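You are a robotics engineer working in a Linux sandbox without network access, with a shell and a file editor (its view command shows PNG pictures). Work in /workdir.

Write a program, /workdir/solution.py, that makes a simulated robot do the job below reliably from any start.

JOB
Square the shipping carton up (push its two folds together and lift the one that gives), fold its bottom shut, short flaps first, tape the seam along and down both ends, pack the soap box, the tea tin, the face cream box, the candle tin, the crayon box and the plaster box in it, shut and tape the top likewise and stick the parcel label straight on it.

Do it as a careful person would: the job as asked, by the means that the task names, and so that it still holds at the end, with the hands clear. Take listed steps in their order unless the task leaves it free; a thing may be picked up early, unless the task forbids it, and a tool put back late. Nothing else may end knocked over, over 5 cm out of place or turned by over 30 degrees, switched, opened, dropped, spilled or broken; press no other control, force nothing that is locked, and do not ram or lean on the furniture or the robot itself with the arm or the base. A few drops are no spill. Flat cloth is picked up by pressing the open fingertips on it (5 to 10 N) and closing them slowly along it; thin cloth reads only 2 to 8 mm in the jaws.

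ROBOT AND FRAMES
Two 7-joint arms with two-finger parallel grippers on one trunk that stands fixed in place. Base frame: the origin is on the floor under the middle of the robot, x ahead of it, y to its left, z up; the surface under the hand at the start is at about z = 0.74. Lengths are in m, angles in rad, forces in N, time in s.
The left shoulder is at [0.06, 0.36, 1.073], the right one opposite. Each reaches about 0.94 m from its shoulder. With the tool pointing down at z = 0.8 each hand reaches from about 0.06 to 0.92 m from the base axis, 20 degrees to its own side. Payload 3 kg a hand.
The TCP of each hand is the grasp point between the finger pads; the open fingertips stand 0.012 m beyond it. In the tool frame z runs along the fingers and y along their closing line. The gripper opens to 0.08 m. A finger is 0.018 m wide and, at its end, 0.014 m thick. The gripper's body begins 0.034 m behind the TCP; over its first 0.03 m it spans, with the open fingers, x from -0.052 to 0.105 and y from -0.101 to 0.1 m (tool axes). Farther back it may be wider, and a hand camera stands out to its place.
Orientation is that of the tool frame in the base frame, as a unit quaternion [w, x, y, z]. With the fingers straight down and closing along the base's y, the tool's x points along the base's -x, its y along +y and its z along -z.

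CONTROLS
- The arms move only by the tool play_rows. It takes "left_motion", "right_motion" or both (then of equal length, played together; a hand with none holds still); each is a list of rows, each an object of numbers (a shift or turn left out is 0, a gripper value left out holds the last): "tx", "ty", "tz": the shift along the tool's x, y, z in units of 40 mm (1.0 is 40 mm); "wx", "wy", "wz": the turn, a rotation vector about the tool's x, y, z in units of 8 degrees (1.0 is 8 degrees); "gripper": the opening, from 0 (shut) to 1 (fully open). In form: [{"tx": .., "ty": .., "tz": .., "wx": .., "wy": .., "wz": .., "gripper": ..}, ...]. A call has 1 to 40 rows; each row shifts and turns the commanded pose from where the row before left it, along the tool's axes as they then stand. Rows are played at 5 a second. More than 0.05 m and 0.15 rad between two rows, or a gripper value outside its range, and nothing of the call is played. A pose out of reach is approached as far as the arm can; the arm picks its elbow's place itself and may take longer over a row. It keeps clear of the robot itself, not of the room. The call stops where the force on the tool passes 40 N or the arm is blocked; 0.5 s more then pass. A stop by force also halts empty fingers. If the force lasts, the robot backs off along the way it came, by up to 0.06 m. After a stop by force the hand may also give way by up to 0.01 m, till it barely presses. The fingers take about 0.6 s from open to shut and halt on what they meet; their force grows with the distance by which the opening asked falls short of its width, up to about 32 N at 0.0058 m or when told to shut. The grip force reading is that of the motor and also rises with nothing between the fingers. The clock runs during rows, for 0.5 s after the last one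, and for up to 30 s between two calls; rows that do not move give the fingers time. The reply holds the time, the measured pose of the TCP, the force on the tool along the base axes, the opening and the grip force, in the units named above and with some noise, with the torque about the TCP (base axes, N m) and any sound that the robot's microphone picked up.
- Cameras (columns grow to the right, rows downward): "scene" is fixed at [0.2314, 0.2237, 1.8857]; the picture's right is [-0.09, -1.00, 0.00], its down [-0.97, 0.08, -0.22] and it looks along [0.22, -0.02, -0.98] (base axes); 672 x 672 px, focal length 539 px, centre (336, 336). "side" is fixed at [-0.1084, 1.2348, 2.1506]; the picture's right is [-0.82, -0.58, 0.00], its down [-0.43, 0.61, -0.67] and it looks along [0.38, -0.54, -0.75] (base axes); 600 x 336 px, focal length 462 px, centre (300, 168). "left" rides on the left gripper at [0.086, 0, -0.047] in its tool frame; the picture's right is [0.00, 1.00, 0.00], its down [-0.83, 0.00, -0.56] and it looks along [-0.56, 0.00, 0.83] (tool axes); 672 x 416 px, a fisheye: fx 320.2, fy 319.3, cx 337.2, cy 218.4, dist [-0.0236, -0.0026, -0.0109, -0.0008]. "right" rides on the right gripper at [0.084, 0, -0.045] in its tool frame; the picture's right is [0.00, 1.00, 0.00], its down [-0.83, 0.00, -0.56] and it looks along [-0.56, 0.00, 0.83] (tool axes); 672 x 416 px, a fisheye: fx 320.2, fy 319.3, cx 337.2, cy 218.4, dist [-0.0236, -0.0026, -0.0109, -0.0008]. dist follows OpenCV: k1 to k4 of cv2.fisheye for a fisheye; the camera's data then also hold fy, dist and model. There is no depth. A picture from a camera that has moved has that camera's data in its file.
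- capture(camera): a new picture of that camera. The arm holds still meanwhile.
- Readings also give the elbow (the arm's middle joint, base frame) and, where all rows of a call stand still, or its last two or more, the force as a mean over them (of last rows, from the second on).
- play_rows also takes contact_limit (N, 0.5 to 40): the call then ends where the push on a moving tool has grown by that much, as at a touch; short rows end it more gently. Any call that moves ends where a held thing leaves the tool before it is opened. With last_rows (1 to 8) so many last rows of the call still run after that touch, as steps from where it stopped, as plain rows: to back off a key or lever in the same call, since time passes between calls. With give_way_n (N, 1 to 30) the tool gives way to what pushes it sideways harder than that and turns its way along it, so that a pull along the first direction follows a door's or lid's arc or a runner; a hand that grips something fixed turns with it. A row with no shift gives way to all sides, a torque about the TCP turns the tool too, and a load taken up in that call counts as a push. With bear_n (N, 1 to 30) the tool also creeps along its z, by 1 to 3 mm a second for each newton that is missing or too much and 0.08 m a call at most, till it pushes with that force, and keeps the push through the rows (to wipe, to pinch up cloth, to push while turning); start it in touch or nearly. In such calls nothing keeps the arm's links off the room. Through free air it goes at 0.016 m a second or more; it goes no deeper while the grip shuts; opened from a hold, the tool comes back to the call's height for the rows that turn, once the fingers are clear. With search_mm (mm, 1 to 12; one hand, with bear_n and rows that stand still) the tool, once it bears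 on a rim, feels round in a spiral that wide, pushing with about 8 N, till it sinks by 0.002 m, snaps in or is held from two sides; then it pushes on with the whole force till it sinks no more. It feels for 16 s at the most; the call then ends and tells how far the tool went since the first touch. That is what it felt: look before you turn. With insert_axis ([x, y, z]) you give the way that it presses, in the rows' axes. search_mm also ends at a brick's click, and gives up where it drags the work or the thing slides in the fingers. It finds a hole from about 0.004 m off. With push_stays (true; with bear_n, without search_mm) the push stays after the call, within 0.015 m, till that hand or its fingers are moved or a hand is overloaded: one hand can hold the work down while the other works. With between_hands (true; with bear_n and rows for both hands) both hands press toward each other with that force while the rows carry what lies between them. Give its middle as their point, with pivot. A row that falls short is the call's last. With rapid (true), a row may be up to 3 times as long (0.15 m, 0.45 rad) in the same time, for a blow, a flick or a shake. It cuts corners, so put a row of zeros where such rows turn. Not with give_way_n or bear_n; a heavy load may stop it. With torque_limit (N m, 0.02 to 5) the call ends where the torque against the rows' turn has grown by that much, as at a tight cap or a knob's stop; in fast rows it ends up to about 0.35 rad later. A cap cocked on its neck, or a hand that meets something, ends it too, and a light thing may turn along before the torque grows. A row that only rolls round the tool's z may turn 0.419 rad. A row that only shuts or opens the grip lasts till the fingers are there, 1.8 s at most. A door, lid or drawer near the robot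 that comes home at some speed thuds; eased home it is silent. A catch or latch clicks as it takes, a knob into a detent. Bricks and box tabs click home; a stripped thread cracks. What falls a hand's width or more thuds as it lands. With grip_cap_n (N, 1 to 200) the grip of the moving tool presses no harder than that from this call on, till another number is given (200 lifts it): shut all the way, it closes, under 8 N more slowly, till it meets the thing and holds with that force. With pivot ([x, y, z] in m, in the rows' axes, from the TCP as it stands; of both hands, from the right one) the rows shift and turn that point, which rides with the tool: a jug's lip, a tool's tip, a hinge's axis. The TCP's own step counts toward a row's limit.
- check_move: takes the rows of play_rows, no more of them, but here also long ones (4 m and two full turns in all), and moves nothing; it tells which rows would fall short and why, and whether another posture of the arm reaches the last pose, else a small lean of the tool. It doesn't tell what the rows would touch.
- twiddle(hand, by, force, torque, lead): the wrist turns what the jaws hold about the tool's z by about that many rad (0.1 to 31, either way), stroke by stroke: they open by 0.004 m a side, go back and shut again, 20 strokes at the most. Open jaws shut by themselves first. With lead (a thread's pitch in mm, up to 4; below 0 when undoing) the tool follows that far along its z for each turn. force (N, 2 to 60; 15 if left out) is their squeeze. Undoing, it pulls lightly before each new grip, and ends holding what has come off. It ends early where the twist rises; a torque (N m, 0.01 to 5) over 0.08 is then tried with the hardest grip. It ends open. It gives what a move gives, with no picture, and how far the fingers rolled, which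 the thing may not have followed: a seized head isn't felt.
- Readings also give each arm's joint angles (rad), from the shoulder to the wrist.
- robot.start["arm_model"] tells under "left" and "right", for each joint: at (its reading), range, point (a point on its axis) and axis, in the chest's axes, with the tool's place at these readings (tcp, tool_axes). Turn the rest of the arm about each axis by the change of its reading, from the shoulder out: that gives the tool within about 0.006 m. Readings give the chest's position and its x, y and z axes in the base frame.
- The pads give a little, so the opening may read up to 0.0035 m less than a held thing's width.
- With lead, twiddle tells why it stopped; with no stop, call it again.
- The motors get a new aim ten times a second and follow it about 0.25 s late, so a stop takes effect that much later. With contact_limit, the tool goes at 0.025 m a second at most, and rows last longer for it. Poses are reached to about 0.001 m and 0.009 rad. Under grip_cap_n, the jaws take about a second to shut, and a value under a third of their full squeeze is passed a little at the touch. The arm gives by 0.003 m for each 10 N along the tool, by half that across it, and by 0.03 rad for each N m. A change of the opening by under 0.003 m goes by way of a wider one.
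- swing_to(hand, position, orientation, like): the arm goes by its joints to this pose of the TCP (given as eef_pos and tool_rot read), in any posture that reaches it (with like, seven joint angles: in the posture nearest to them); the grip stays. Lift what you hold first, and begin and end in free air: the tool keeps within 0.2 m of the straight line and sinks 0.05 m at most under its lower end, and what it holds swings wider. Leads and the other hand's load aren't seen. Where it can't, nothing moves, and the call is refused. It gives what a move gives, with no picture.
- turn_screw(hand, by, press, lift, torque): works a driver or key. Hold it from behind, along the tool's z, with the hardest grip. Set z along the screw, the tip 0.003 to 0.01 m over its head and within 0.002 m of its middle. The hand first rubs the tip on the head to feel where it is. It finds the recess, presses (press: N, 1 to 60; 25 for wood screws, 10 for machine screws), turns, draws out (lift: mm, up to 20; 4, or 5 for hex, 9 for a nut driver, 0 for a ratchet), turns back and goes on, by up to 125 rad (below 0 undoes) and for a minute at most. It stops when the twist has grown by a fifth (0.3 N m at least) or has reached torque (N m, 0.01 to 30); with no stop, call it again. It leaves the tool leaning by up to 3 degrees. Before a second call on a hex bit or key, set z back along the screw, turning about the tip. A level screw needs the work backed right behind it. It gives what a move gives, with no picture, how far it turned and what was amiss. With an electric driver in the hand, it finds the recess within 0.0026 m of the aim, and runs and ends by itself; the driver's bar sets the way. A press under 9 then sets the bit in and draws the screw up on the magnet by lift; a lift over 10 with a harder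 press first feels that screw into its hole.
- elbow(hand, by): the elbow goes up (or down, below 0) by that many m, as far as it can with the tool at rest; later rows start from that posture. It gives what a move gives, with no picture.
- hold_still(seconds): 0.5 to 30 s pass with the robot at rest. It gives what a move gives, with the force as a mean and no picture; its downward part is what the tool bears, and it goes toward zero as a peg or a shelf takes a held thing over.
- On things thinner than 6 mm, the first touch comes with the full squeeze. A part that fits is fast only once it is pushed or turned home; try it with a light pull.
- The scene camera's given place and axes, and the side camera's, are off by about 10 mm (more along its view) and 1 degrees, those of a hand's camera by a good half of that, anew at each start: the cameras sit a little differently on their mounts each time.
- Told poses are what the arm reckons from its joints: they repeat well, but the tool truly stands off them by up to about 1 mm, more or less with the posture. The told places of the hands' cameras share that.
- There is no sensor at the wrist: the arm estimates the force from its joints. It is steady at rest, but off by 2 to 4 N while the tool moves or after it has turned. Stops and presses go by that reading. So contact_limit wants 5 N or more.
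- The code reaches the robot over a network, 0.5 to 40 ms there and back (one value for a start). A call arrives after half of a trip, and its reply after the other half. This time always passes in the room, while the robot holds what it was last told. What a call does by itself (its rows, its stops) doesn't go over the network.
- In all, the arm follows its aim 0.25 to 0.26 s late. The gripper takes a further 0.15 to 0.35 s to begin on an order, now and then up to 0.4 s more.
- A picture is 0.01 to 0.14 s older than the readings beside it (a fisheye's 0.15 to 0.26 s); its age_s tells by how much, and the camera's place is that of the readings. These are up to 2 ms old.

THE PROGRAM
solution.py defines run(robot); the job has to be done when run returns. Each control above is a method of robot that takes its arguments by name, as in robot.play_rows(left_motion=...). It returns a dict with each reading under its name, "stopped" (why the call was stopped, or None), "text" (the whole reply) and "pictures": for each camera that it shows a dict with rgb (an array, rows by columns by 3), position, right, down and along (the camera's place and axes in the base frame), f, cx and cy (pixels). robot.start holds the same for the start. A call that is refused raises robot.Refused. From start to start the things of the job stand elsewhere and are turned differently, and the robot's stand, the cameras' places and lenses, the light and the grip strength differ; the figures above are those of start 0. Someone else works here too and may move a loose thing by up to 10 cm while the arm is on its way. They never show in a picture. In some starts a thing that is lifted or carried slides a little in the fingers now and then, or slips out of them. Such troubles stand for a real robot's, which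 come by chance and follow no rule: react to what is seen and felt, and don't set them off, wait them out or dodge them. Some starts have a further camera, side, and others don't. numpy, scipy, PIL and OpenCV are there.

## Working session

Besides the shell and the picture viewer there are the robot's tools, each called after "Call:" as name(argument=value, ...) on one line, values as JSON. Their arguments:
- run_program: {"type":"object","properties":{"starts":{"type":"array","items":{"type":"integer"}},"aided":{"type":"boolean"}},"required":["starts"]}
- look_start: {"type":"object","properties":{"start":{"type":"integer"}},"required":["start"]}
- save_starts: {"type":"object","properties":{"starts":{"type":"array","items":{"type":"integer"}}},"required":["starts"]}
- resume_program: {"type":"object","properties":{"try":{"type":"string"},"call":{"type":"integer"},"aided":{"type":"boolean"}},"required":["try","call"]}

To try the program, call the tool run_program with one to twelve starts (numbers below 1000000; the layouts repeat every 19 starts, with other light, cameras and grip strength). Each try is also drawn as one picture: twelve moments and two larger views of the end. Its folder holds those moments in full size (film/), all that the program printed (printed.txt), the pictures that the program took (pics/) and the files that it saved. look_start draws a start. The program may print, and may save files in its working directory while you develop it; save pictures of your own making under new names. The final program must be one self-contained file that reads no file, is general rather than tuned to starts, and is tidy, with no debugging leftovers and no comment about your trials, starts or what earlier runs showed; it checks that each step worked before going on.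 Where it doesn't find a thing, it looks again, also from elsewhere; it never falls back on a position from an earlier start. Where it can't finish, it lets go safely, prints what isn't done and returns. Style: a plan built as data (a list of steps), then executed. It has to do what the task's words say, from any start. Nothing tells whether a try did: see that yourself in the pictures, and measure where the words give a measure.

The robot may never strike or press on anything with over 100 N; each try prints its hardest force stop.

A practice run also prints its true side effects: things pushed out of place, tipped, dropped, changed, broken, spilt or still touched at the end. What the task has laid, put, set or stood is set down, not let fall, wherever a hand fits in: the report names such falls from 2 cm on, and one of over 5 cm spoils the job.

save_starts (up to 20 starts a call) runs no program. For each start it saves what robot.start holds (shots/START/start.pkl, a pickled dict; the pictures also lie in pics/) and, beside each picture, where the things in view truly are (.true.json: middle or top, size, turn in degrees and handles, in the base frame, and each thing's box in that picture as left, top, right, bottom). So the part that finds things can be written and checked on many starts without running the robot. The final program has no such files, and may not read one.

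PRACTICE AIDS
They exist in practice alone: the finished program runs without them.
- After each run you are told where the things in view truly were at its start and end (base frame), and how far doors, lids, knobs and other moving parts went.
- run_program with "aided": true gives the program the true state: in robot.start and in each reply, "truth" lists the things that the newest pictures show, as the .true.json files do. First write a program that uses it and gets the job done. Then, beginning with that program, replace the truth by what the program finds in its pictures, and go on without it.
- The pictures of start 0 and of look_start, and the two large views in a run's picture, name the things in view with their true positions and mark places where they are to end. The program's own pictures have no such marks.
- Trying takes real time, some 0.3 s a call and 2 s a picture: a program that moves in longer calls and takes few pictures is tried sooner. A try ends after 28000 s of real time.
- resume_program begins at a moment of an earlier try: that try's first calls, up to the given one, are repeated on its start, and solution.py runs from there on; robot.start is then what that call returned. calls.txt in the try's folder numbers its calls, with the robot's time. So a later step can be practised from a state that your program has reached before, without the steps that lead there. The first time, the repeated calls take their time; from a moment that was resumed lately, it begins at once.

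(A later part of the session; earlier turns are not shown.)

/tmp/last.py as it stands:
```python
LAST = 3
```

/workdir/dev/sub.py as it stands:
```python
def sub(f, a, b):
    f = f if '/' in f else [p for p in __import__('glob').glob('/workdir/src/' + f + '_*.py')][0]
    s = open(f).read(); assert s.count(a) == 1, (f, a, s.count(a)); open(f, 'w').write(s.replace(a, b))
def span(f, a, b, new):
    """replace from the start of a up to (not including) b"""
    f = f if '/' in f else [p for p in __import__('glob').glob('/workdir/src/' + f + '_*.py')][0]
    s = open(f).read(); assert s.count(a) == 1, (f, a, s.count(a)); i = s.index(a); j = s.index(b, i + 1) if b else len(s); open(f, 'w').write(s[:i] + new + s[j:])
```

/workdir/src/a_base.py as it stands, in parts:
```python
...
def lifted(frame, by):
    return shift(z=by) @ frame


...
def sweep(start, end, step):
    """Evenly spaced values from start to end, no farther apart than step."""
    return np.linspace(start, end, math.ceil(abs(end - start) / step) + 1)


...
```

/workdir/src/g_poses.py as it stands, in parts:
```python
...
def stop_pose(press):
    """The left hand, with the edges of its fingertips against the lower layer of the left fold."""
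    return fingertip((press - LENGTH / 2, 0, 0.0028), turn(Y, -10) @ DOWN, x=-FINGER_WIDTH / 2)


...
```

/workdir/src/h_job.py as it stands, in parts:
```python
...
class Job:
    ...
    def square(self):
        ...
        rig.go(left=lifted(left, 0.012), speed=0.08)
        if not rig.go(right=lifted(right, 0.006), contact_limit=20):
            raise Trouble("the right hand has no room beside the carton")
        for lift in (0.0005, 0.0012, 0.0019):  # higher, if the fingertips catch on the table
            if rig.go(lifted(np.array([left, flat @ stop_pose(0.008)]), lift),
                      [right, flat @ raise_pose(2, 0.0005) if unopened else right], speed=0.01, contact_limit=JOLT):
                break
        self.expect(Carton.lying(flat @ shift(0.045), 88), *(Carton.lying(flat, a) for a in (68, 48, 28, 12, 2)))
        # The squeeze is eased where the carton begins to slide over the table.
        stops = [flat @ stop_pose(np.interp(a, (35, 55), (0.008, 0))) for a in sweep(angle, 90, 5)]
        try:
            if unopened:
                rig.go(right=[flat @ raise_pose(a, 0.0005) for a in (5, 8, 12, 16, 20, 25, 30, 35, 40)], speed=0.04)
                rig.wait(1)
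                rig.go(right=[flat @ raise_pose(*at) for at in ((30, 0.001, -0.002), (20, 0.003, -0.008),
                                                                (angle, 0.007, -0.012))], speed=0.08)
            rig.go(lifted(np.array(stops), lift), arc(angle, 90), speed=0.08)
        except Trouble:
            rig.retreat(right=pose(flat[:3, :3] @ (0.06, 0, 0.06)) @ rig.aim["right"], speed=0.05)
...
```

Call:
run_program(starts=[1033,1032,1014,1024,1018,1017,1011,1023], aided=true)

```text
start 1033: the program ran to its end; ended at 123 s after 66 calls; force stops 1, the hardest at 40 N; side effects: none; picture: runs/088_start1033/film.png
truly, at the start (base frame, m): shipping carton middle [0.531, 0.157, 0.742], turned -74.0 degrees; soap box middle [0.704, 0.499, 0.758], turned -141.0 degrees; shipping carton inside top [0.488, 0.145, 0.828], turned -74.0 degrees; tea tin middle [0.623, 0.44, 0.765], turned -124.0 degrees; face cream box middle [0.543, 0.381, 0.765], turned -148.0 degrees; candle tin middle [0.653, 0.569, 0.761], turned -179.0 degrees; crayon box middle [0.573, 0.51, 0.754], turned -146.0 degrees; plaster box middle [0.492, 0.451, 0.757], turned -140.0 degrees; parcel label middle [0.61, -0.374, 0.815], turned -102.0 degrees; shipping carton back bottom flap middle [0.486, -0.032, 0.752], turned to 0.0 degrees (shut 90.0, open 0.0); shipping carton back wall middle [0.577, -0.007, 0.752], turned to 178.0 degrees (shut 90.0, open 0.0); shipping carton front bottom flap middle [0.441, 0.132, 0.742], turned to 0.0 degrees (shut 90.0, open 0.0); shipping carton left bottom flap middle [0.435, 0.167, 0.749], turned to 0.0 degrees (shut 90.0, open 0.0); shipping carton left wall middle [0.522, 0.191, 0.749], turned to 2.0 degrees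 (shut 90.0, open 0.0); shipping carton back top flap middle [0.667, 0.018, 0.752], turned to 0.0 degrees (shut 90.0, open 0.0); shipping carton front top flap middle [0.621, 0.182, 0.742], turned to 0.0 degrees (shut 90.0, open 0.0)
truly, at the end (base frame, m): shipping carton middle [0.469, 0.14, 0.742], turned -85.0 degrees; soap box middle [0.704, 0.499, 0.758], turned -141.0 degrees; shipping carton inside top [0.424, 0.136, 0.828], turned -85.0 degrees; tea tin middle [0.623, 0.44, 0.765], turned -124.0 degrees; face cream box middle [0.543, 0.381, 0.765], turned -148.0 degrees; candle tin middle [0.653, 0.569, 0.761], turned -179.0 degrees; crayon box middle [0.573, 0.51, 0.754], turned -146.0 degrees; plaster box middle [0.492, 0.451, 0.757], turned -140.0 degrees; parcel label middle [0.61, -0.374, 0.815], turned -102.0 degrees; shipping carton back wall middle [0.469, 0.136, 0.915], turned to 91.7 degrees (shut 90.0, open 0.0); shipping carton back bottom flap middle [0.376, 0.127, 0.915], turned to 0.1 degrees (shut 90.0, open 0.0); shipping carton right bottom flap middle [0.391, 0.008, 0.828], turned to 0.0 degrees (shut 90.0, open 0.0); shipping carton left wall middle [0.458, 0.259, 0.829], turned to 88.3 degrees (shut 90.0, open 0.0); shipping carton left bottom flap middle [0.368, 0.251, 0.829], turned to 0.0 degrees (shut 90.0, open 0.0); shipping carton back top flap middle [0.563, 0.144, 0.915], turned to 0.1 degrees (shut 90.0, open 0.0); shipping carton right wall middle [0.481, 0.017, 0.829], turned to 88.3 degrees (shut 90.0, open 0.0)
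truly, parts that move: shipping carton back bottom flap turns from 90 (shut) to 0 (open) degrees: 0 at the start, 0 to 0.1 on the way, 0.1 at the end; shipping carton back wall turns from 90 (shut) to 0 (open) degrees: 178 at the start, 45 to 178 on the way, 91.7 at the end; shipping carton front bottom flap turns from 90 (shut) to 0 (open) degrees: 0 at the start, 0 to 0.1 on the way, 0 at the end; shipping carton left bottom flap turns from 90 (shut) to 0 (open) degrees: 0 at the start, 0 to 0 on the way, 0 at the end; shipping carton left wall turns from 90 (shut) to 0 (open) degrees: 2 at the start, 2 to 101.6 on the way, 88.3 at the end; shipping carton back top flap turns from 90 (shut) to 0 (open) degrees: 0 at the start, 0 to 0.1 on the way, 0.1 at the end; shipping carton front top flap turns from 90 (shut) to 0 (open) degrees: 0 at the start, 0 to 0 on the way, -0 at the end; shipping carton left top flap turns from 90 (shut) to 0 (open) degrees: 0 at the start, 0 to 0 on the way, 0 at the end
trouble 3 #44 square:1890>go:484 stopped in row 19 (left hand): the force on the tool passed its limit 
flaws [] left 0

start 1032: the program ran to its end; ended at 96 s after 53 calls; force stops 0; side effects: none; picture: runs/088_start1032/film.png
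truly, at the start (base frame, m): shipping carton middle [0.483, 0.16, 0.742], turned -90.0 degrees; soap box middle [0.446, 0.473, 0.758], turned 41.0 degrees; shipping carton inside top [0.438, 0.16, 0.828], turned -90.0 degrees; tea tin middle [0.525, 0.534, 0.765], turned 58.0 degrees; face cream box middle [0.604, 0.595, 0.765], turned 34.0 degrees; candle tin middle [0.498, 0.405, 0.761], turned 3.0 degrees; crayon box middle [0.577, 0.466, 0.754], turned 36.0 degrees; plaster box middle [0.656, 0.527, 0.757], turned 42.0 degrees; parcel label middle [0.532, -0.38, 0.815], turned -90.0 degrees; picking tray middle [0.551, 0.5, 0.747], turned 38.0 degrees; shipping carton back top flap middle [0.577, -0.01, 0.752], turned to 0.0 degrees (shut 90.0, open 0.0); shipping carton back wall middle [0.483, -0.01, 0.752], turned to 178.0 degrees (shut 90.0, open 0.0); shipping carton right wall middle [0.483, -0.045, 0.745], turned to 2.0 degrees (shut 90.0, open 0.0); shipping carton front top flap middle [0.577, 0.16, 0.742], turned to 0.0 degrees (shut 90.0, open 0.0); shipping carton back bottom flap middle [0.389, -0.01, 0.752], turned to 0.0 degrees (shut 90.0, open 0.0); shipping carton left top flap middle [0.573, 0.195, 0.749], turned to 0.0 degrees (shut 90.0, open 0.0)
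truly, at the end (base frame, m): shipping carton middle [0.448, 0.137, 0.742], turned -89.0 degrees; soap box middle [0.446, 0.473, 0.758], turned 41.0 degrees; shipping carton inside top [0.404, 0.136, 0.828], turned -89.0 degrees; tea tin middle [0.525, 0.534, 0.765], turned 58.0 degrees; face cream box middle [0.604, 0.595, 0.765], turned 34.0 degrees; candle tin middle [0.498, 0.405, 0.761], turned 3.0 degrees; crayon box middle [0.577, 0.466, 0.754], turned 36.0 degrees; plaster box middle [0.656, 0.527, 0.757], turned 42.0 degrees; parcel label middle [0.532, -0.38, 0.815], turned -90.0 degrees; shipping carton back wall middle [0.448, 0.133, 0.915], turned to 91.5 degrees (shut 90.0, open 0.0); shipping carton back bottom flap middle [0.354, 0.13, 0.915], turned to 0.0 degrees (shut 90.0, open 0.0); shipping carton right bottom flap middle [0.361, 0.011, 0.828], turned to -0.0 degrees (shut 90.0, open 0.0); shipping carton left wall middle [0.445, 0.257, 0.829], turned to 88.5 degrees (shut 90.0, open 0.0); shipping carton back top flap middle [0.542, 0.135, 0.915], turned to 0.0 degrees (shut 90.0, open 0.0); shipping carton left bottom flap middle [0.355, 0.255, 0.829], turned to 0.0 degrees (shut 90.0, open 0.0); shipping carton right wall middle [0.451, 0.013, 0.829], turned to 88.5 degrees (shut 90.0, open 0.0)
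truly, parts that move: shipping carton back top flap turns from 90 (shut) to 0 (open) degrees: 0 at the start, 0 to 0 on the way, 0 at the end; shipping carton back wall turns from 90 (shut) to 0 (open) degrees: 178 at the start, 45 to 178 on the way, 91.5 at the end; shipping carton right wall turns from 90 (shut) to 0 (open) degrees: 2 at the start, 2 to 135 on the way, 88.5 at the end; shipping carton front top flap turns from 90 (shut) to 0 (open) degrees: 0 at the start, 0 to 0.2 on the way, 0.2 at the end; shipping carton back bottom flap turns from 90 (shut) to 0 (open) degrees: 0 at the start, 0 to 0 on the way, 0 at the end; shipping carton left top flap turns from 90 (shut) to 0 (open) degrees: 0 at the start, 0 to 0 on the way, 0 at the end; shipping carton right bottom flap turns from 90 (shut) to 0 (open) degrees: -0 at the start, -0 to -0 on the way, -0 at the end; shipping carton left wall turns from 90 (shut) to 0 (open) degrees: 2 at the start, 2 to 100.8 on the way, 88.5 at the end
flaws [] left 0

start 1014: the program ran to its end; ended at 150 s after 87 calls; force stops 0; side effects: none; picture: runs/088_start1014/film.png
truly, at the start (base frame, m): shipping carton middle [0.531, 0.157, 0.742], turned -74.0 degrees; soap box middle [0.704, 0.499, 0.758], turned -141.0 degrees; shipping carton inside top [0.488, 0.145, 0.828], turned -74.0 degrees; tea tin middle [0.623, 0.44, 0.765], turned -124.0 degrees; face cream box middle [0.543, 0.381, 0.765], turned -148.0 degrees; candle tin middle [0.653, 0.569, 0.761], turned -179.0 degrees; crayon box middle [0.573, 0.51, 0.754], turned -146.0 degrees; plaster box middle [0.492, 0.451, 0.757], turned -140.0 degrees; parcel label middle [0.61, -0.374, 0.815], turned -102.0 degrees;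 shipping carton back top flap middle [0.667, 0.018, 0.752], turned to 0.0 degrees (shut 90.0, open 0.0); carton leaflet middle [0.846, -0.057, 0.873], turned -93.0 degrees; shipping carton back wall middle [0.577, -0.007, 0.752], turned to 178.0 degrees (shut 90.0, open 0.0); shipping carton back bottom flap middle [0.486, -0.032, 0.752], turned to 0.0 degrees (shut 90.0, open 0.0); shipping carton right bottom flap middle [0.5, -0.065, 0.745], turned to -0.0 degrees (shut 90.0, open 0.0); shipping carton front top flap middle [0.621, 0.182, 0.742], turned to 0.0 degrees (shut 90.0, open 0.0); blue tape gun middle [0.542, -0.2, 0.769], turned 1.0 degrees
truly, at the end (base frame, m): shipping carton middle [0.468, 0.138, 0.742], turned -84.0 degrees; soap box middle [0.704, 0.499, 0.758], turned -141.0 degrees; shipping carton inside top [0.423, 0.133, 0.828], turned -84.0 degrees; tea tin middle [0.623, 0.44, 0.765], turned -124.0 degrees; face cream box middle [0.543, 0.381, 0.765], turned -148.0 degrees; candle tin middle [0.653, 0.569, 0.761], turned -179.0 degrees; crayon box middle [0.573, 0.51, 0.754], turned -146.0 degrees; plaster box middle [0.492, 0.451, 0.757], turned -140.0 degrees; parcel label middle [0.61, -0.374, 0.815], turned -102.0 degrees; shipping carton back wall middle [0.468, 0.134, 0.915], turned to 91.6 degrees (shut 90.0, open 0.0); shipping carton back bottom flap middle [0.375, 0.123, 0.915], turned to 0.0 degrees (shut 90.0, open 0.0); shipping carton right bottom flap middle [0.392, 0.005, 0.828], turned to 0.0 degrees (shut 90.0, open 0.0); shipping carton left wall middle [0.454, 0.257, 0.829], turned to 88.4 degrees (shut 90.0, open 0.0); shipping carton left bottom flap middle [0.365, 0.247, 0.829], turned to 0.0 degrees (shut 90.0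, open 0.0); shipping carton back top flap middle [0.561, 0.144, 0.915], turned to 0.0 degrees (shut 90.0, open 0.0); shipping carton right wall middle [0.481, 0.015, 0.829], turned to 88.4 degrees (shut 90.0, open 0.0)
truly, parts that move: shipping carton back top flap turns from 90 (shut) to 0 (open) degrees: 0 at the start, 0 to 0 on the way, 0 at the end; shipping carton back wall turns from 90 (shut) to 0 (open) degrees: 178 at the start, 45 to 178 on the way, 91.6 at the end; shipping carton back bottom flap turns from 90 (shut) to 0 (open) degrees: 0 at the start, 0 to 0 on the way, 0 at the end; shipping carton right bottom flap turns from 90 (shut) to 0 (open) degrees: -0 at the start, -0 to -0 on the way, 0 at the end; shipping carton front top flap turns from 90 (shut) to 0 (open) degrees: 0 at the start, 0 to 0.1 on the way, 0.1 at the end; shipping carton front bottom flap turns from 90 (shut) to 0 (open) degrees: 0 at the start, 0 to 0.1 on the way, 0.1 at the end; shipping carton left wall turns from 90 (shut) to 0 (open) degrees: 2 at the start, 2 to 101.2 on the way, 88.4 at the end; shipping carton left top flap turns from 90 (shut) to 0 (open) degrees: 0 at the start, 0 to 0 on the way, 0 at the end
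trouble 3 #50 square:1901 the carton is not square
flaws [] left 0

start 1024: the program ran to its end; ended at 89 s after 50 calls; force stops 0; side effects: none; picture: runs/088_start1024/film.png
truly, at the start (base frame, m): shipping carton middle [0.579, 0.1, 0.742], turned -69.0 degrees; soap box middle [0.603, 0.444, 0.758], turned 36.0 degrees; shipping carton inside top [0.537, 0.084, 0.828], turned -69.0 degrees; tea tin middle [0.687, 0.498, 0.765], turned 53.0 degrees; face cream box middle [0.771, 0.552, 0.765], turned 29.0 degrees; candle tin middle [0.649, 0.372, 0.761], turned -2.0 degrees; crayon box middle [0.734, 0.426, 0.754], turned 31.0 degrees; plaster box middle [0.818, 0.48, 0.757], turned 37.0 degrees; parcel label middle [0.675, -0.432, 0.815], turned -85.0 degrees; shipping carton back bottom flap middle [0.552, -0.093, 0.752], turned to 0.0 degrees (shut 90.0, open 0.0); shipping carton front bottom flap middle [0.491, 0.066, 0.742], turned to 0.0 degrees (shut 90.0, open 0.0); shipping carton left bottom flap middle [0.482, 0.1, 0.749], turned to 0.0 degrees (shut 90.0, open 0.0); shipping carton back wall middle [0.64, -0.059, 0.752], turned to 178.0 degrees (shut 90.0, open 0.0); shipping carton left wall middle [0.566, 0.132, 0.749], turned to 2.0 degrees (shut 90.0, open 0.0); shipping carton back top flap middle [0.727, -0.025, 0.752], turned to 0.0 degrees (shut 90.0, open 0.0); shipping carton front top flap middle [0.666, 0.133, 0.742], turned to 0.0 degrees (shut 90.0, open 0.0)
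truly, at the end (base frame, m): shipping carton middle [0.601, 0.115, 0.742], turned -89.0 degrees; soap box middle [0.603, 0.444, 0.758], turned 36.0 degrees; shipping carton inside top [0.556, 0.115, 0.828], turned -89.0 degrees; tea tin middle [0.687, 0.498, 0.765], turned 53.0 degrees; face cream box middle [0.771, 0.552, 0.765], turned 29.0 degrees; candle tin middle [0.649, 0.372, 0.761], turned -2.0 degrees; crayon box middle [0.734, 0.426, 0.754], turned 31.0 degrees; plaster box middle [0.818, 0.48, 0.757], turned 37.0 degrees; parcel label middle [0.675, -0.432, 0.815], turned -85.0 degrees; shipping carton back bottom flap middle [0.507, 0.11, 0.915], turned to 0.0 degrees (shut 90.0, open 0.0); shipping carton back wall middle [0.601, 0.111, 0.915], turned to 91.5 degrees (shut 90.0, open 0.0); shipping carton left bottom flap middle [0.51, 0.234, 0.829], turned to 0.0 degrees (shut 90.0, open 0.0); shipping carton right bottom flap middle [0.512, -0.01, 0.828], turned to 0.0 degrees (shut 90.0, open 0.0); shipping carton left wall middle [0.6, 0.235, 0.829], turned to 88.5 degrees (shut 90.0, open 0.0); shipping carton right wall middle [0.602, -0.009, 0.829], turned to 88.5 degrees (shut 90.0, open 0.0); shipping carton back top flap middle [0.695, 0.112, 0.915], turned to 0.0 degrees (shut 90.0, open 0.0)
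truly, parts that move: shipping carton back bottom flap turns from 90 (shut) to 0 (open) degrees: 0 at the start, 0 to 0 on the way, 0 at the end; shipping carton front bottom flap turns from 90 (shut) to 0 (open) degrees: 0 at the start, 0 to 0.1 on the way, 0.1 at the end; shipping carton left bottom flap turns from 90 (shut) to 0 (open) degrees: 0 at the start, 0 to 0 on the way, 0 at the end; shipping carton back wall turns from 90 (shut) to 0 (open) degrees: 178 at the start, 45 to 178 on the way, 91.5 at the end; shipping carton left wall turns from 90 (shut) to 0 (open) degrees: 2 at the start, 2 to 135 on the way, 88.5 at the end; shipping carton back top flap turns from 90 (shut) to 0 (open) degrees: 0 at the start, 0 to 0 on the way, 0 at the end; shipping carton front top flap turns from 90 (shut) to 0 (open) degrees: 0 at the start, 0 to 0.1 on the way, 0.1 at the end; shipping carton left top flap turns from 90 (shut) to 0 (open) degrees: 0 at the start, 0 to 0 on the way, 0 at the end
flaws [] left 0

start 1018: the program ran to its end; ended at 95 s after 53 calls; force stops 0; side effects: none; picture: runs/088_start1018/film.png
truly, at the start (base frame, m): soap box middle [0.74, 0.682, 0.758], turned -112.0 degrees; shipping carton inside top [0.573, 0.267, 0.828], turned -90.0 degrees; tea tin middle [0.698, 0.591, 0.765], turned -95.0 degrees; face cream box middle [0.656, 0.5, 0.765], turned -119.0 degrees; candle tin middle [0.662, 0.718, 0.761], turned -150.0 degrees; crayon box middle [0.62, 0.627, 0.754], turned -117.0 degrees; plaster box middle [0.578, 0.536, 0.757], turned -111.0 degrees; parcel label middle [0.598, -0.27, 0.815], turned -105.0 degrees; shipping carton back bottom flap middle [0.525, 0.097, 0.752], turned to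 0.0 degrees (shut 90.0, open 0.0); shipping carton back wall middle [0.618, 0.098, 0.752], turned to 178.0 degrees (shut 90.0, open 0.0); blue tape gun middle [0.578, -0.095, 0.769], turned -2.0 degrees; shipping carton left bottom flap middle [0.527, 0.302, 0.749], turned to 0.0 degrees (shut 90.0, open 0.0); shipping carton front bottom flap middle [0.523, 0.267, 0.742], turned to 0.0 degrees (shut 90.0, open 0.0); shipping carton back top flap middle [0.712, 0.098, 0.752], turned to 0.0 degrees (shut 90.0, open 0.0); shipping carton left wall middle [0.617, 0.303, 0.749], turned to 2.0 degrees (shut 90.0, open 0.0); picking tray middle [0.659, 0.609, 0.747], turned -115.0 degrees
truly, at the end (base frame, m): shipping carton middle [0.525, 0.273, 0.742], turned -90.0 degrees; soap box middle [0.74, 0.682, 0.758], turned -112.0 degrees; tea tin middle [0.698, 0.591, 0.765], turned -95.0 degrees; face cream box middle [0.656, 0.5, 0.765], turned -119.0 degrees; candle tin middle [0.662, 0.718, 0.761], turned -150.0 degrees; crayon box middle [0.62, 0.627, 0.754], turned -117.0 degrees; plaster box middle [0.578, 0.536, 0.757], turned -111.0 degrees; parcel label middle [0.598, -0.27, 0.815], turned -105.0 degrees; shipping carton back bottom flap middle [0.431, 0.269, 0.915], turned to 0.0 degrees (shut 90.0, open 0.0); shipping carton back wall middle [0.525, 0.269, 0.915], turned to 91.6 degrees (shut 90.0, open 0.0); shipping carton left bottom flap middle [0.435, 0.393, 0.829], turned to 0.0 degrees (shut 90.0, open 0.0); shipping carton right bottom flap middle [0.435, 0.149, 0.828], turned to 0.0 degrees (shut 90.0, open 0.0); shipping carton left wall middle [0.525, 0.393, 0.829], turned to 88.4 degrees (shut 90.0, open 0.0); shipping carton right wall middle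 [0.525, 0.149, 0.829], turned to 88.4 degrees (shut 90.0, open 0.0); shipping carton back top flap middle [0.619, 0.269, 0.915], turned to 0.0 degrees (shut 90.0, open 0.0); shipping carton left top flap middle [0.615, 0.393, 0.829], turned to 0.0 degrees (shut 90.0, open 0.0)
truly, parts that move: shipping carton back bottom flap turns from 90 (shut) to 0 (open) degrees: 0 at the start, 0 to 0 on the way, 0 at the end; shipping carton back wall turns from 90 (shut) to 0 (open) degrees: 178 at the start, 45 to 178 on the way, 91.6 at the end; shipping carton left bottom flap turns from 90 (shut) to 0 (open) degrees: 0 at the start, 0 to 0 on the way, 0 at the end; shipping carton front bottom flap turns from 90 (shut) to 0 (open) degrees: 0 at the start, 0 to 0.1 on the way, 0.1 at the end; shipping carton back top flap turns from 90 (shut) to 0 (open) degrees: 0 at the start, 0 to 0 on the way, 0 at the end; shipping carton left wall turns from 90 (shut) to 0 (open) degrees: 2 at the start, 2 to 135 on the way, 88.4 at the end; shipping carton left top flap turns from 90 (shut) to 0 (open) degrees: 0 at the start, 0 to 0 on the way, 0 at the end; shipping carton right bottom flap turns from 90 (shut) to 0 (open) degrees: -0 at the start, -0 to -0 on the way, 0 at the end
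flaws [] left 0

start 1017: the program ran to its end; ended at 88 s after 50 calls; force stops 0; side effects: none; picture: runs/088_start1017/film.png
truly, at the start (base frame, m): shipping carton middle [0.53, 0.096, 0.742], turned -68.0 degrees; soap box middle [0.579, 0.421, 0.758], turned 17.0 degrees; shipping carton inside top [0.488, 0.079, 0.828], turned -68.0 degrees; tea tin middle [0.676, 0.446, 0.765], turned 34.0 degrees; face cream box middle [0.773, 0.47, 0.765], turned 10.0 degrees; candle tin middle [0.6, 0.338, 0.761], turned -21.0 degrees; crayon box middle [0.697, 0.362, 0.754], turned 12.0 degrees; plaster box middle [0.794, 0.387, 0.757], turned 18.0 degrees; parcel label middle [0.575, -0.427, 0.815], turned -89.0 degrees; shipping carton back bottom flap middle [0.507, -0.097, 0.752], turned to 0.0 degrees (shut 90.0, open 0.0); shipping carton back wall middle [0.594, -0.062, 0.752], turned to 178.0 degrees (shut 90.0, open 0.0); shipping carton front bottom flap middle [0.443, 0.06, 0.742], turned to 0.0 degrees (shut 90.0, open 0.0); shipping carton left bottom flap middle [0.433, 0.094, 0.749], turned to 0.0 degrees (shut 90.0, open 0.0); shipping carton left wall middle [0.517, 0.128, 0.749], turned to 2.0 degrees (shut 90.0, open 0.0); shipping carton back top flap middle [0.681, -0.026, 0.752], turned to 0.0 degrees (shut 90.0, open 0.0); blue tape gun middle [0.566, -0.269, 0.769], turned 2.0 degrees
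truly, at the end (base frame, m): shipping carton middle [0.517, 0.081, 0.742], turned -87.0 degrees; soap box middle [0.579, 0.421, 0.758], turned 17.0 degrees; shipping carton inside top [0.473, 0.079, 0.828], turned -87.0 degrees; tea tin middle [0.676, 0.446, 0.765], turned 34.0 degrees; face cream box middle [0.773, 0.47, 0.765], turned 10.0 degrees; candle tin middle [0.6, 0.338, 0.761], turned -21.0 degrees; crayon box middle [0.697, 0.362, 0.754], turned 12.0 degrees; plaster box middle [0.794, 0.387, 0.757], turned 18.0 degrees; parcel label middle [0.575, -0.427, 0.815], turned -89.0 degrees; shipping carton back bottom flap middle [0.424, 0.072, 0.915], turned to 0.0 degrees (shut 90.0, open 0.0); shipping carton back wall middle [0.518, 0.077, 0.915], turned to 91.3 degrees (shut 90.0, open 0.0); shipping carton left bottom flap middle [0.422, 0.196, 0.829], turned to 0.0 degrees (shut 90.0, open 0.0); shipping carton right bottom flap middle [0.434, -0.047, 0.828], turned to -0.0 degrees (shut 90.0, open 0.0); shipping carton left wall middle [0.512, 0.201, 0.829], turned to 88.7 degrees (shut 90.0, open 0.0); shipping carton right wall middle [0.524, -0.043, 0.829], turned to 88.7 degrees (shut 90.0, open 0.0); shipping carton back top flap middle [0.611, 0.082, 0.915], turned to 0.0 degrees (shut 90.0, open 0.0)
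truly, parts that move: shipping carton back bottom flap turns from 90 (shut) to 0 (open) degrees: 0 at the start, 0 to 0 on the way, 0 at the end; shipping carton back wall turns from 90 (shut) to 0 (open) degrees: 178 at the start, 45 to 178 on the way, 91.3 at the end; shipping carton front bottom flap turns from 90 (shut) to 0 (open) degrees: 0 at the start, 0 to 0.1 on the way, 0.1 at the end; shipping carton left bottom flap turns from 90 (shut) to 0 (open) degrees: 0 at the start, 0 to 0 on the way, 0 at the end; shipping carton left wall turns from 90 (shut) to 0 (open) degrees: 2 at the start, 2 to 135 on the way, 88.7 at the end; shipping carton back top flap turns from 90 (shut) to 0 (open) degrees: 0 at the start, 0 to 0 on the way, 0 at the end; shipping carton left top flap turns from 90 (shut) to 0 (open) degrees: 0 at the start, 0 to 0 on the way, 0 at the end; shipping carton front top flap turns from 90 (shut) to 0 (open) degrees: 0 at the start, 0 to 0.1 on the way, 0.1 at the end
flaws [] left 0

start 1011: the program ran to its end; ended at 90 s after 50 calls; force stops 0; side effects: none; picture: runs/088_start1011/film.png
truly, at the start (base frame, m): shipping carton middle [0.602, 0.168, 0.742], turned -97.0 degrees; soap box middle [0.665, 0.491, 0.758], turned 11.0 degrees; shipping carton inside top [0.558, 0.173, 0.828], turned -97.0 degrees; tea tin middle [0.764, 0.504, 0.765], turned 28.0 degrees; face cream box middle [0.863, 0.518, 0.765], turned 4.0 degrees; candle tin middle [0.677, 0.405, 0.761], turned -27.0 degrees; crayon box middle [0.776, 0.419, 0.754], turned 6.0 degrees; plaster box middle [0.875, 0.433, 0.757], turned 12.0 degrees; parcel label middle [0.722, -0.429, 0.815], turned -79.0 degrees; shipping carton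 back bottom flap middle [0.488, 0.01, 0.752], turned to 0.0 degrees (shut 90.0, open 0.0); shipping carton back wall middle [0.582, -0.001, 0.752], turned to 178.0 degrees (shut 90.0, open 0.0); shipping carton left bottom flap middle [0.517, 0.213, 0.749], turned to 0.0 degrees (shut 90.0, open 0.0); shipping carton front bottom flap middle [0.509, 0.179, 0.742], turned to 0.0 degrees (shut 90.0, open 0.0); shipping carton back top flap middle [0.675, -0.012, 0.752], turned to 0.0 degrees (shut 90.0, open 0.0); shipping carton left wall middle [0.606, 0.203, 0.749], turned to 2.0 degrees (shut 90.0, open 0.0); shipping carton front top flap middle [0.695, 0.156, 0.742], turned to 0.0 degrees (shut 90.0, open 0.0)
truly, at the end (base frame, m): shipping carton middle [0.603, 0.15, 0.742], turned -91.0 degrees; soap box middle [0.665, 0.491, 0.758], turned 11.0 degrees; shipping carton inside top [0.558, 0.151, 0.828], turned -91.0 degrees; tea tin middle [0.764, 0.504, 0.765], turned 28.0 degrees; face cream box middle [0.863, 0.518, 0.765], turned 4.0 degrees; candle tin middle [0.677, 0.405, 0.761], turned -27.0 degrees; crayon box middle [0.776, 0.419, 0.754], turned 6.0 degrees; plaster box middle [0.875, 0.433, 0.757], turned 12.0 degrees; parcel label middle [0.722, -0.429, 0.815], turned -79.0 degrees; shipping carton back bottom flap middle [0.509, 0.148, 0.915], turned to 0.0 degrees (shut 90.0, open 0.0); shipping carton back wall middle [0.603, 0.146, 0.915], turned to 91.4 degrees (shut 90.0, open 0.0); shipping carton left bottom flap middle [0.515, 0.272, 0.829], turned to 0.0 degrees (shut 90.0, open 0.0); shipping carton right bottom flap middle [0.511, 0.028, 0.828], turned to 0.0 degrees (shut 90.0, open 0.0); shipping carton left wall middle [0.605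, 0.27, 0.829], turned to 88.6 degrees (shut 90.0, open 0.0); shipping carton right wall middle [0.601, 0.026, 0.829], turned to 88.6 degrees (shut 90.0, open 0.0); shipping carton back top flap middle [0.696, 0.145, 0.915], turned to 0.0 degrees (shut 90.0, open 0.0)
truly, parts that move: shipping carton back bottom flap turns from 90 (shut) to 0 (open) degrees: 0 at the start, 0 to 0 on the way, 0 at the end; shipping carton back wall turns from 90 (shut) to 0 (open) degrees: 178 at the start, 45 to 178 on the way, 91.4 at the end; shipping carton left bottom flap turns from 90 (shut) to 0 (open) degrees: 0 at the start, 0 to 0 on the way, 0 at the end; shipping carton front bottom flap turns from 90 (shut) to 0 (open) degrees: 0 at the start, 0 to 0.1 on the way, 0.1 at the end; shipping carton back top flap turns from 90 (shut) to 0 (open) degrees: 0 at the start, 0 to 0 on the way, 0 at the end; shipping carton left wall turns from 90 (shut) to 0 (open) degrees: 2 at the start, 2 to 135 on the way, 88.6 at the end; shipping carton front top flap turns from 90 (shut) to 0 (open) degrees: 0 at the start, 0 to 0.1 on the way, 0.1 at the end; shipping carton left top flap turns from 90 (shut) to 0 (open) degrees: 0 at the start, 0 to 0 on the way, 0 at the end
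flaws [] left 0

start 1023: the program ran to its end; ended at 187 s after 99 calls; force stops 0; side effects: none; picture: runs/088_start1023/film.png
truly, at the start (base frame, m): shipping carton middle [0.383, 0.131, 0.742], turned -74.0 degrees; soap box middle [0.592, 0.394, 0.758], turned 171.0 degrees; shipping carton inside top [0.34, 0.119, 0.828], turned -74.0 degrees; tea tin middle [0.495, 0.415, 0.765], turned -172.0 degrees; face cream box middle [0.397, 0.436, 0.765], turned 164.0 degrees; candle tin middle [0.611, 0.478, 0.761], turned 133.0 degrees; crayon box middle [0.513, 0.499, 0.754], turned 166.0 degrees; plaster box middle [0.416, 0.52, 0.757], turned 172.0 degrees; parcel label middle [0.496, -0.378, 0.815], turned -83.0 degrees; shipping carton back top flap middle [0.52, -0.007, 0.752], turned to 0.0 degrees (shut 90.0, open 0.0); shipping carton back wall middle [0.429, -0.032, 0.752], turned to 178.0 degrees (shut 90.0, open 0.0); shipping carton front top flap middle [0.474, 0.157, 0.742], turned to 0.0 degrees (shut 90.0, open 0.0); shipping carton left top flap middle [0.46, 0.19, 0.749], turned to 0.0 degrees (shut 90.0, open 0.0); shipping carton left wall middle [0.374, 0.165, 0.749], turned to 2.0 degrees (shut 90.0, open 0.0); shipping carton back bottom flap middle [0.339, -0.058, 0.752], turned to 0.0 degrees (shut 90.0, open 0.0); carton leaflet middle [0.749, 0.056, 0.873], turned -80.0 degrees
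truly, at the end (base frame, m): shipping carton middle [0.486, 0.145, 0.742], turned -81.0 degrees; soap box middle [0.592, 0.394, 0.758], turned 171.0 degrees; shipping carton inside top [0.442, 0.137, 0.828], turned -81.0 degrees; tea tin middle [0.495, 0.415, 0.765], turned -172.0 degrees; face cream box middle [0.397, 0.436, 0.765], turned 164.0 degrees; candle tin middle [0.611, 0.478, 0.761], turned 133.0 degrees; crayon box middle [0.513, 0.499, 0.754], turned 166.0 degrees; plaster box middle [0.416, 0.52, 0.757], turned 172.0 degrees; parcel label middle [0.496, -0.378, 0.815], turned -83.0 degrees; shipping carton back wall middle [0.487, 0.14, 0.915], turned to 91.7 degrees (shut 90.0, open 0.0); shipping carton back bottom flap middle [0.394, 0.124, 0.915], turned to 0.0 degrees (shut 90.0, open 0.0); shipping carton right bottom flap middle [0.418, 0.007, 0.828], turned to 0.0 degrees (shut 90.0, open 0.0); shipping carton left wall middle [0.466, 0.262, 0.829], turned to 88.3 degrees (shut 90.0, open 0.0); shipping carton left bottom flap middle [0.377, 0.248, 0.829], turned to 0.0 degrees (shut 90.0, open 0.0); shipping carton back top flap middle [0.579, 0.155, 0.915], turned to 0.0 degrees (shut 90.0, open 0.0); shipping carton right wall middle [0.506, 0.022, 0.829], turned to 88.3 degrees (shut 90.0, open 0.0)
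truly, parts that move: shipping carton back top flap turns from 90 (shut) to 0 (open) degrees: 0 at the start, 0 to 0 on the way, 0 at the end; shipping carton back wall turns from 90 (shut) to 0 (open) degrees: 178 at the start, 45 to 178 on the way, 91.7 at the end; shipping carton front top flap turns from 90 (shut) to 0 (open) degrees: 0 at the start, 0 to 0.1 on the way, 0.1 at the end; shipping carton left top flap turns from 90 (shut) to 0 (open) degrees: 0 at the start, 0 to 0 on the way, 0 at the end; shipping carton left wall turns from 90 (shut) to 0 (open) degrees: 2 at the start, 2 to 135 on the way, 88.3 at the end; shipping carton back bottom flap turns from 90 (shut) to 0 (open) degrees: 0 at the start, 0 to 0 on the way, 0 at the end; shipping carton right top flap turns from 90 (shut) to 0 (open) degrees: -0 at the start, -0 to -0 on the way, -0 at the end; shipping carton right bottom flap turns from 90 (shut) to 0 (open) degrees: -0 at the start, -0 to -0 on the way, 0 at the end
flaws [] left 0
```

```bash
cd /workdir; for f in runs/088*/log.txt; do awk '/== 3 square/{s=1} /== 4 /{s=0} s&&/play(1[89]|20) .*L\(.*R\(/{print FILENAME, q, "##", p, "##", $0} {if ($0 ~ /play/) {q=p; p=$0}}' $f | sed -E 's/runs.//; s/.log.txt//; s/#[0-9]+ play[0-9]+ t=[0-9.]+//g; s/C=[-0-9,]+//g; s/ o[0-9.]+//g; s/([LR])\([-0-9.]+,[-0-9.]+,0/\1(/g' | cut -c1-190; done; dev/lg 088_start1033 2 3 | grep -v "WAY\|ANCH\|swin" | cut -c1-190 | tail -32;  dev/lg 088_start1014 2 3 | grep -v "WAY\|ANCH\|swin" | cut -c1-190 | grep "FLAT\|play1[5-9]\|=="; grep -h "play15.*L(.*R(" runs/088*/log.txt runs/086*/log.txt | grep "0.75[0-9]) F" | cut -c1-170
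```

```text
088_start1011    R(.873) F(-2,-10,7) d(2,-6,2) | lw=41  ##    R(.783) F(-3,2,1) | lw=10   ##    L(.753) F(-0,4,-0) R(.920) F(-2,-3,5) | lw=101  
088_start1014    R(.871) F(-1,-0,0) |   ##    R(.784) F(0,3,2) | bluet=447,-203,769,0,0  ##    L(.754) F(1,0,0) R(.918) F(1,1,1) |  
088_start1014    R(.873) F(-1,-14,8) d(2,-5,2) | lw=41  ##    R(.782) F(-2,2,-1) d(-0,-2,-1) | lw=10   ##    L(.754) F(-0,3,-1) R(.919) F(-3,-2,3) | lw=101  
088_start1017    R(.873) F(-0,-10,6) d(2,-5,2) | lw=41  ##    R(.782) F(0,2,-0) | lw=10   ##    L(.754) F(0,6,2) d(-0,2,0) R(.920) F(-2,-4,3) | lw=100  
088_start1018    R(.873) F(0,-12,5) d(2,-5,2) | lw=41  ##    R(.783) F(0,0,2) | lw=10   ##    L(.754) F(1,4,1) R(.920) F(-3,-3,3) | lw=100  
088_start1023    R(.873) F(3,-10,5) d(3,-6,2) | lw=41  ##    R(.783) F(1,1,-0) | lw=10   ##    L(.754) F(0,6,2) R(.919) F(2,-2,1) d(1,-2,0) | lw=101  
088_start1024    R(.873) F(-0,-11,7) d(2,-5,1) | lw=41  ##    R(.783) F(0,0,0) | lw=10   ##    L(.754) F(-0,4,2) d(0,2,1) R(.920) F(2,-2,4) | lw=100  
088_start1032    R(.873) F(-0,-15,7) d(2,-5,2) | lw=41  ##    R(.782) F(-1,-2,0) | lw=10   ##    L(.754) F(1,5,0) R(.919) F(-2,-5,2) | lw=101  
088_start1033    R(.873) F(2,-13,7) d(2,-5,2) | lw=41  ##    R(.783) F(1,0,0) | lw=10   ##    L(.754) F(-0,-0,-1) R(.921) F(2,-1,-1) d(1,-4,1) | lw=98  STOP stopped in row 19 (left hand): th
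FLAT (.467,.164,-85) err [1. 5.] 0
== 3 square the carton up (call 32,cpu 22,20:54)
 #33 play5 t=56.8 R(.492,-.098,.797) F(-0,1,1) o80.0 | 
 #34 play1 t=57.5 L(.456,.265,1.013) F(-0,-0,-0) o29.8 | 
 #36 play1 t=59.9 L(.455,.303,.783) F(-3,0,2) o29.8 | 
 #37 play2 t=60.8 L(.454,.305,.765) F(-2,-0,2) o29.8 | 
 #38 play1 t=62.3 R(.493,-.098,.773) F(-0,-1,1) o80.0 | 
 #39 play15 t=65.8 L(.456,.290,.754) F(-0,13,-0) o29.8 d(0,4,0) R(.492,-.090,.766) F(2,-12,0) o80.0 d(1,-6,-1) | 
 #40 play18 t=70.0 R(.489,-.049,.873) F(2,-13,7) o80.0 d(2,-5,2) | lw=41 
 #42 play9 t=73.8 R(.492,-.098,.783) F(1,0,0) o80.0 | lw=10 C=466,155,742,-84,0 
 #43 play19 t=78.4 L(.455,.294,.754) F(-0,-0,-1) o29.8 R(.478,.058,.921) F(2,-1,-1) o80.0 d(1,-4,1) | lw=98 C=470,121,742,-84,0 STOP stopped in row 19 (left hand): the force on the tool pass
 #44 play9 t=80.7 R(.483,-.002,.980) F(-0,2,-0) o80.0 | lw=30 C=465,160,742,-85,0 
TROUBLE square:1890>go:484
Trouble in the step 'square the carton up': stopped in row 19 (left hand): the force on the tool passed its limit at 40 N
 #46 play1 t=81.9 L(.455,.294,.754) F(-0,-1,-2) o39.8 | 
 #47 play13 t=85.0 L(.455,.294,.954) F(-1,-1,-0) o39.8 R(.483,-.001,1.071) F(1,-1,-1) o80.0 | 
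 #48 play7 t=87.1 L(.413,.267,1.067) F(-1,-1,-0) o39.8 R(.371,-.024,1.068) F(-1,2,2) o80.0 | 
CARTON (.422,.083,-85) sk 59 [0 0 0 0] moved [51. 0.] err [1. 0.] 1 -1 0
== 2 make room round the flat carton (call 51,cpu 30,20:55)
== 3 square the carton up (call 51,cpu 30,20:55)
 #52 play9 t=94.6 L(.454,.302,.924) F(-0,-0,2) o29.8 R(.488,-.084,.862) F(0,1,-1) o80.0 | 
 #53 play10 t=97.1 L(.453,.302,.765) F(0,-1,2) o29.8 | 
 #54 play1 t=98.6 R(.488,-.084,.838) F(0,1,2) o80.0 | 
 #55 play15 t=102.1 L(.455,.284,.754) F(1,0,-1) o29.8 R(.488,-.084,.833) F(0,-1,-1) o80.0 | lw=27 C=466,153,742,-84,0 
 #56 play15 t=105.7 L(.455,.292,.754) F(1,3,2) o29.8 R(.475,.060,.919) F(0,-4,1) o80.0 | lw=102 C=470,114,742,-85,0 
 #57 play3 t=107.0 L(.450,.340,.854) F(2,1,-0) o29.8 d(0,-2,1) | lw=98 C=469,124,742,-84,0 
 #58 play3 t=108.3 L(.517,.367,.964) F(0,1,-1) o29.8 | 
 #59 play8 t=110.4 R(.467,.153,.883) F(-1,-2,0) o80.0 | C=469,139,742,-85,0 
 #60 play2 t=111.7 R(.467,.165,.873) F(1,-2,6) o80.0 d(1,-0,4) | C=470,142,742,-85,0 
 #62 play13 t=119.3 R(.478,.032,.982) F(-1,2,-2) o80.0 | C=469,140,742,-85,0 
 #63 play7 t=121.5 L(.413,.265,1.067) F(1,1,-1) o29.8 R(.370,-.025,1.067) F(-0,2,-0) o80.0 | lw=88 
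CARTON (.418,.135,-85) sk 1 [0 0 0 0] moved [26. 0.] err [-0. 2.] 0 -1 0
== 2 make room round the flat carton (call 20,cpu 18,20:53)
FLAT (.531,.161,-75) err [0. 4.] 0
FLAT (.466,.162,-82) err [-1. 3.] 1
== 3 square the carton up (call 32,cpu 21,20:54)
 #36 play15 t=61.2 L(.448,.284,.754) F(-0,-1,1) o30.4 R(.507,-.086,.772) F(-1,-2,12) o80.0 d(3,-3,5) | C=467,155,742,-82,0 bluet=449,-206,769,0,0 
 #37 play18 t=65.3 R(.498,-.044,.871) F(-1,-0,0) o80.0 | 
 #40 play19 t=73.5 L(.448,.292,.754) F(1,0,0) o30.4 R(.482,.061,.918) F(1,1,1) o80.0 | 
== 2 make room round the flat carton (call 57,cpu 27,20:55)
FLAT (.466,.159,-82) err [-1. 4.] 0
FLAT (.467,.162,-84) err [0. 4.] 1
== 3 square the carton up (call 69,cpu 30,20:56)
 #73 play15 t=121.7 L(.453,.287,.754) F(-2,14,-1) o29.8 d(-1,3,0) R(.496,-.093,.767) F(-1,-12,1) o80.0 d(2,-7,-1) | 
 #74 play18 t=125.8 R(.492,-.051,.873) F(-1,-14,8) o80.0 d(2,-5,2) | lw=41 
 #77 play19 t=133.9 L(.452,.291,.754) F(-0,3,-1) o29.8 R(.479,.059,.919) F(-3,-2,3) o80.0 | lw=101 C=471,113,742,-84,0 
  #36 play15 t=61.4 L(0.605,0.302,0.754) F(1,12,-2) o29.9 d(-1,5,0) R(0.599,-0.080,0.767) F(-3,-10,1) o80.1 d(1,-6,-1) | C=602,171,742,-91,0 
  #36 play15 t=61.2 L(0.448,0.284,0.754) F(-0,-1,1) o30.4 R(0.507,-0.086,0.772) F(-1,-2,12) o80.0 d(3,-3,5) | C=467,155,742,-82,0 bluet=449,-206,769,0,0 
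  #73 play15 t=121.7 L(0.453,0.287,0.754) F(-2,14,-1) o29.8 d(-1,3,0) R(0.496,-0.093,0.767) F(-1,-12,1) o80.0 d(2,-7,-1) |  
  #36 play15 t=57.2 L(0.510,0.232,0.754) F(-1,13,2) o30.0 d(-1,5,0) R(0.529,-0.151,0.766) F(0,-12,-1) o80.0 d(2,-7,-2) |  
  #39 play15 t=65.9 L(0.525,0.423,0.754) F(-0,12,-1) o30.1 d(0,4,1) R(0.526,0.041,0.766) F(-2,-12,1) o80.0 d(1,-6,-2) |  
  #85 play15 t=157.6 L(0.464,0.292,0.754) F(-3,13,1) o30.1 d(-1,4,0) R(0.527,-0.086,0.767) F(2,-12,-0) o80.0 d(2,-7,-1) | C=483,163,742,-81,0 
  #36 play15 t=59.3 L(0.595,0.265,0.753) F(2,9,1) o29.5 d(1,5,-0) R(0.600,-0.117,0.766) F(0,-11,2) o79.9 d(1,-5,-1) |  
  #39 play15 t=67.1 L(0.450,0.288,0.754) F(-0,15,-1) o30.1 d(1,5,1) R(0.459,-0.094,0.766) F(-0,-15,-0) o80.0 d(1,-6,-1) | C=449,158,742,-89,0 
  #39 play15 t=65.8 L(0.456,0.290,0.754) F(-0,13,-0) o29.8 d(0,4,0) R(0.492,-0.090,0.766) F(2,-12,0) o80.0 d(1,-6,-1) |  
  #55 play15 t=102.1 L(0.455,0.284,0.754) F(1,0,-1) o29.8 R(0.488,-0.084,0.833) F(0,-1,-1) o80.0 | lw=27 C=466,153,742,-84,0 
  #56 play15 t=105.7 L(0.455,0.292,0.754) F(1,3,2) o29.8 R(0.475,0.060,0.919) F(0,-4,1) o80.0 | lw=102 C=470,114,742,-85,0 
  #39 play15 t=72.0 L(0.536,0.289,0.754) F(1,12,-0) o30.0 d(1,5,1) R(0.508,-0.092,0.766) F(-2,-14,-1) o80.0 d(0,-6,-1) | C=526,160,742,-94,0 
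  #39 play15 t=69.9 L(0.452,0.363,0.754) F(-4,14,0) o30.3 d(0,3,1) R(0.492,-0.017,0.766) F(2,-13,-0) o79.9 d(2,-7,-1) | C=464,233,742,-84,0 
  #36 play15 t=63.3 L(0.516,0.234,0.754) F(0,13,-1) o30.0 d(-1,5,0) R(0.529,-0.149,0.767) F(-0,-15,2) o80.0 d(2,-6,-1) |  
  #39 play15 t=72.1 L(0.532,0.415,0.755) F(1,10,-0) o30.1 d(0,4,1) R(0.532,0.033,0.765) F(1,-10,2) o80.0 d(1,-6,-2) |  
  #39 play15 t=75.0 L(0.589,0.360,0.754) F(2,16,0) o30.5 d(0,5,0) R(0.566,-0.022,0.766) F(-0,-14,1) o79.9 d(1,-6,-1) |  
  #85 play15 t=168.7 L(0.461,0.297,0.754) F(-2,15,1) o30.1 d(-1,3,0) R(0.529,-0.081,0.766) F(2,-12,1) o80.0 d(3,-8,-1) |  
  #104 play15 t=206.0 L(0.458,0.308,0.754) F(-1,0,-2) o30.1 d(-3,18,0) R(0.532,-0.088,0.785) F(-1,1,-0) o79.7 | lw=10 STOP stopped in row 7 (left hand): the force on the 
  #36 play15 t=66.7 L(0.589,0.258,0.754) F(0,8,1) o29.5 d(0,5,0) R(0.601,-0.123,0.767) F(1,-8,-0) o79.9 d(1,-5,-1) | C=598,129,742,-88,0 
  #43 play15 t=85.1 L(0.401,0.394,0.754) F(-3,15,2) o30.0 d(-1,3,0) R(0.500,0.025,0.766) F(-0,-13,2) o80.1 d(3,-7,-1) |  
```

```bash
cd /workdir; cat > /tmp/e.py <<'E'
exec(open('/workdir/dev/sub.py').read())
sub('h','''        # The squeeze is eased where the carton begins to slide over the table.
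        stops = [flat @ stop_pose(np.interp(a, (35, 55), (0.008, 0))) for a in sweep(angle, 90, 5)]
''','''        # The left hand eases off and rises a little where the carton begins to slide over the table.
        stops = [lifted(flat @ stop_pose(np.interp(a, (35, 55), (0.008, 0))), np.interp(a, (50, 70), (0, 0.003)))
                 for a in sweep(angle, 90, 5)]
''')
E
python3 /tmp/e.py; ./build dev/wrap.py dev/aid.py dev/exe.py /tmp/last.py
```

```text
2847 solution.py
```

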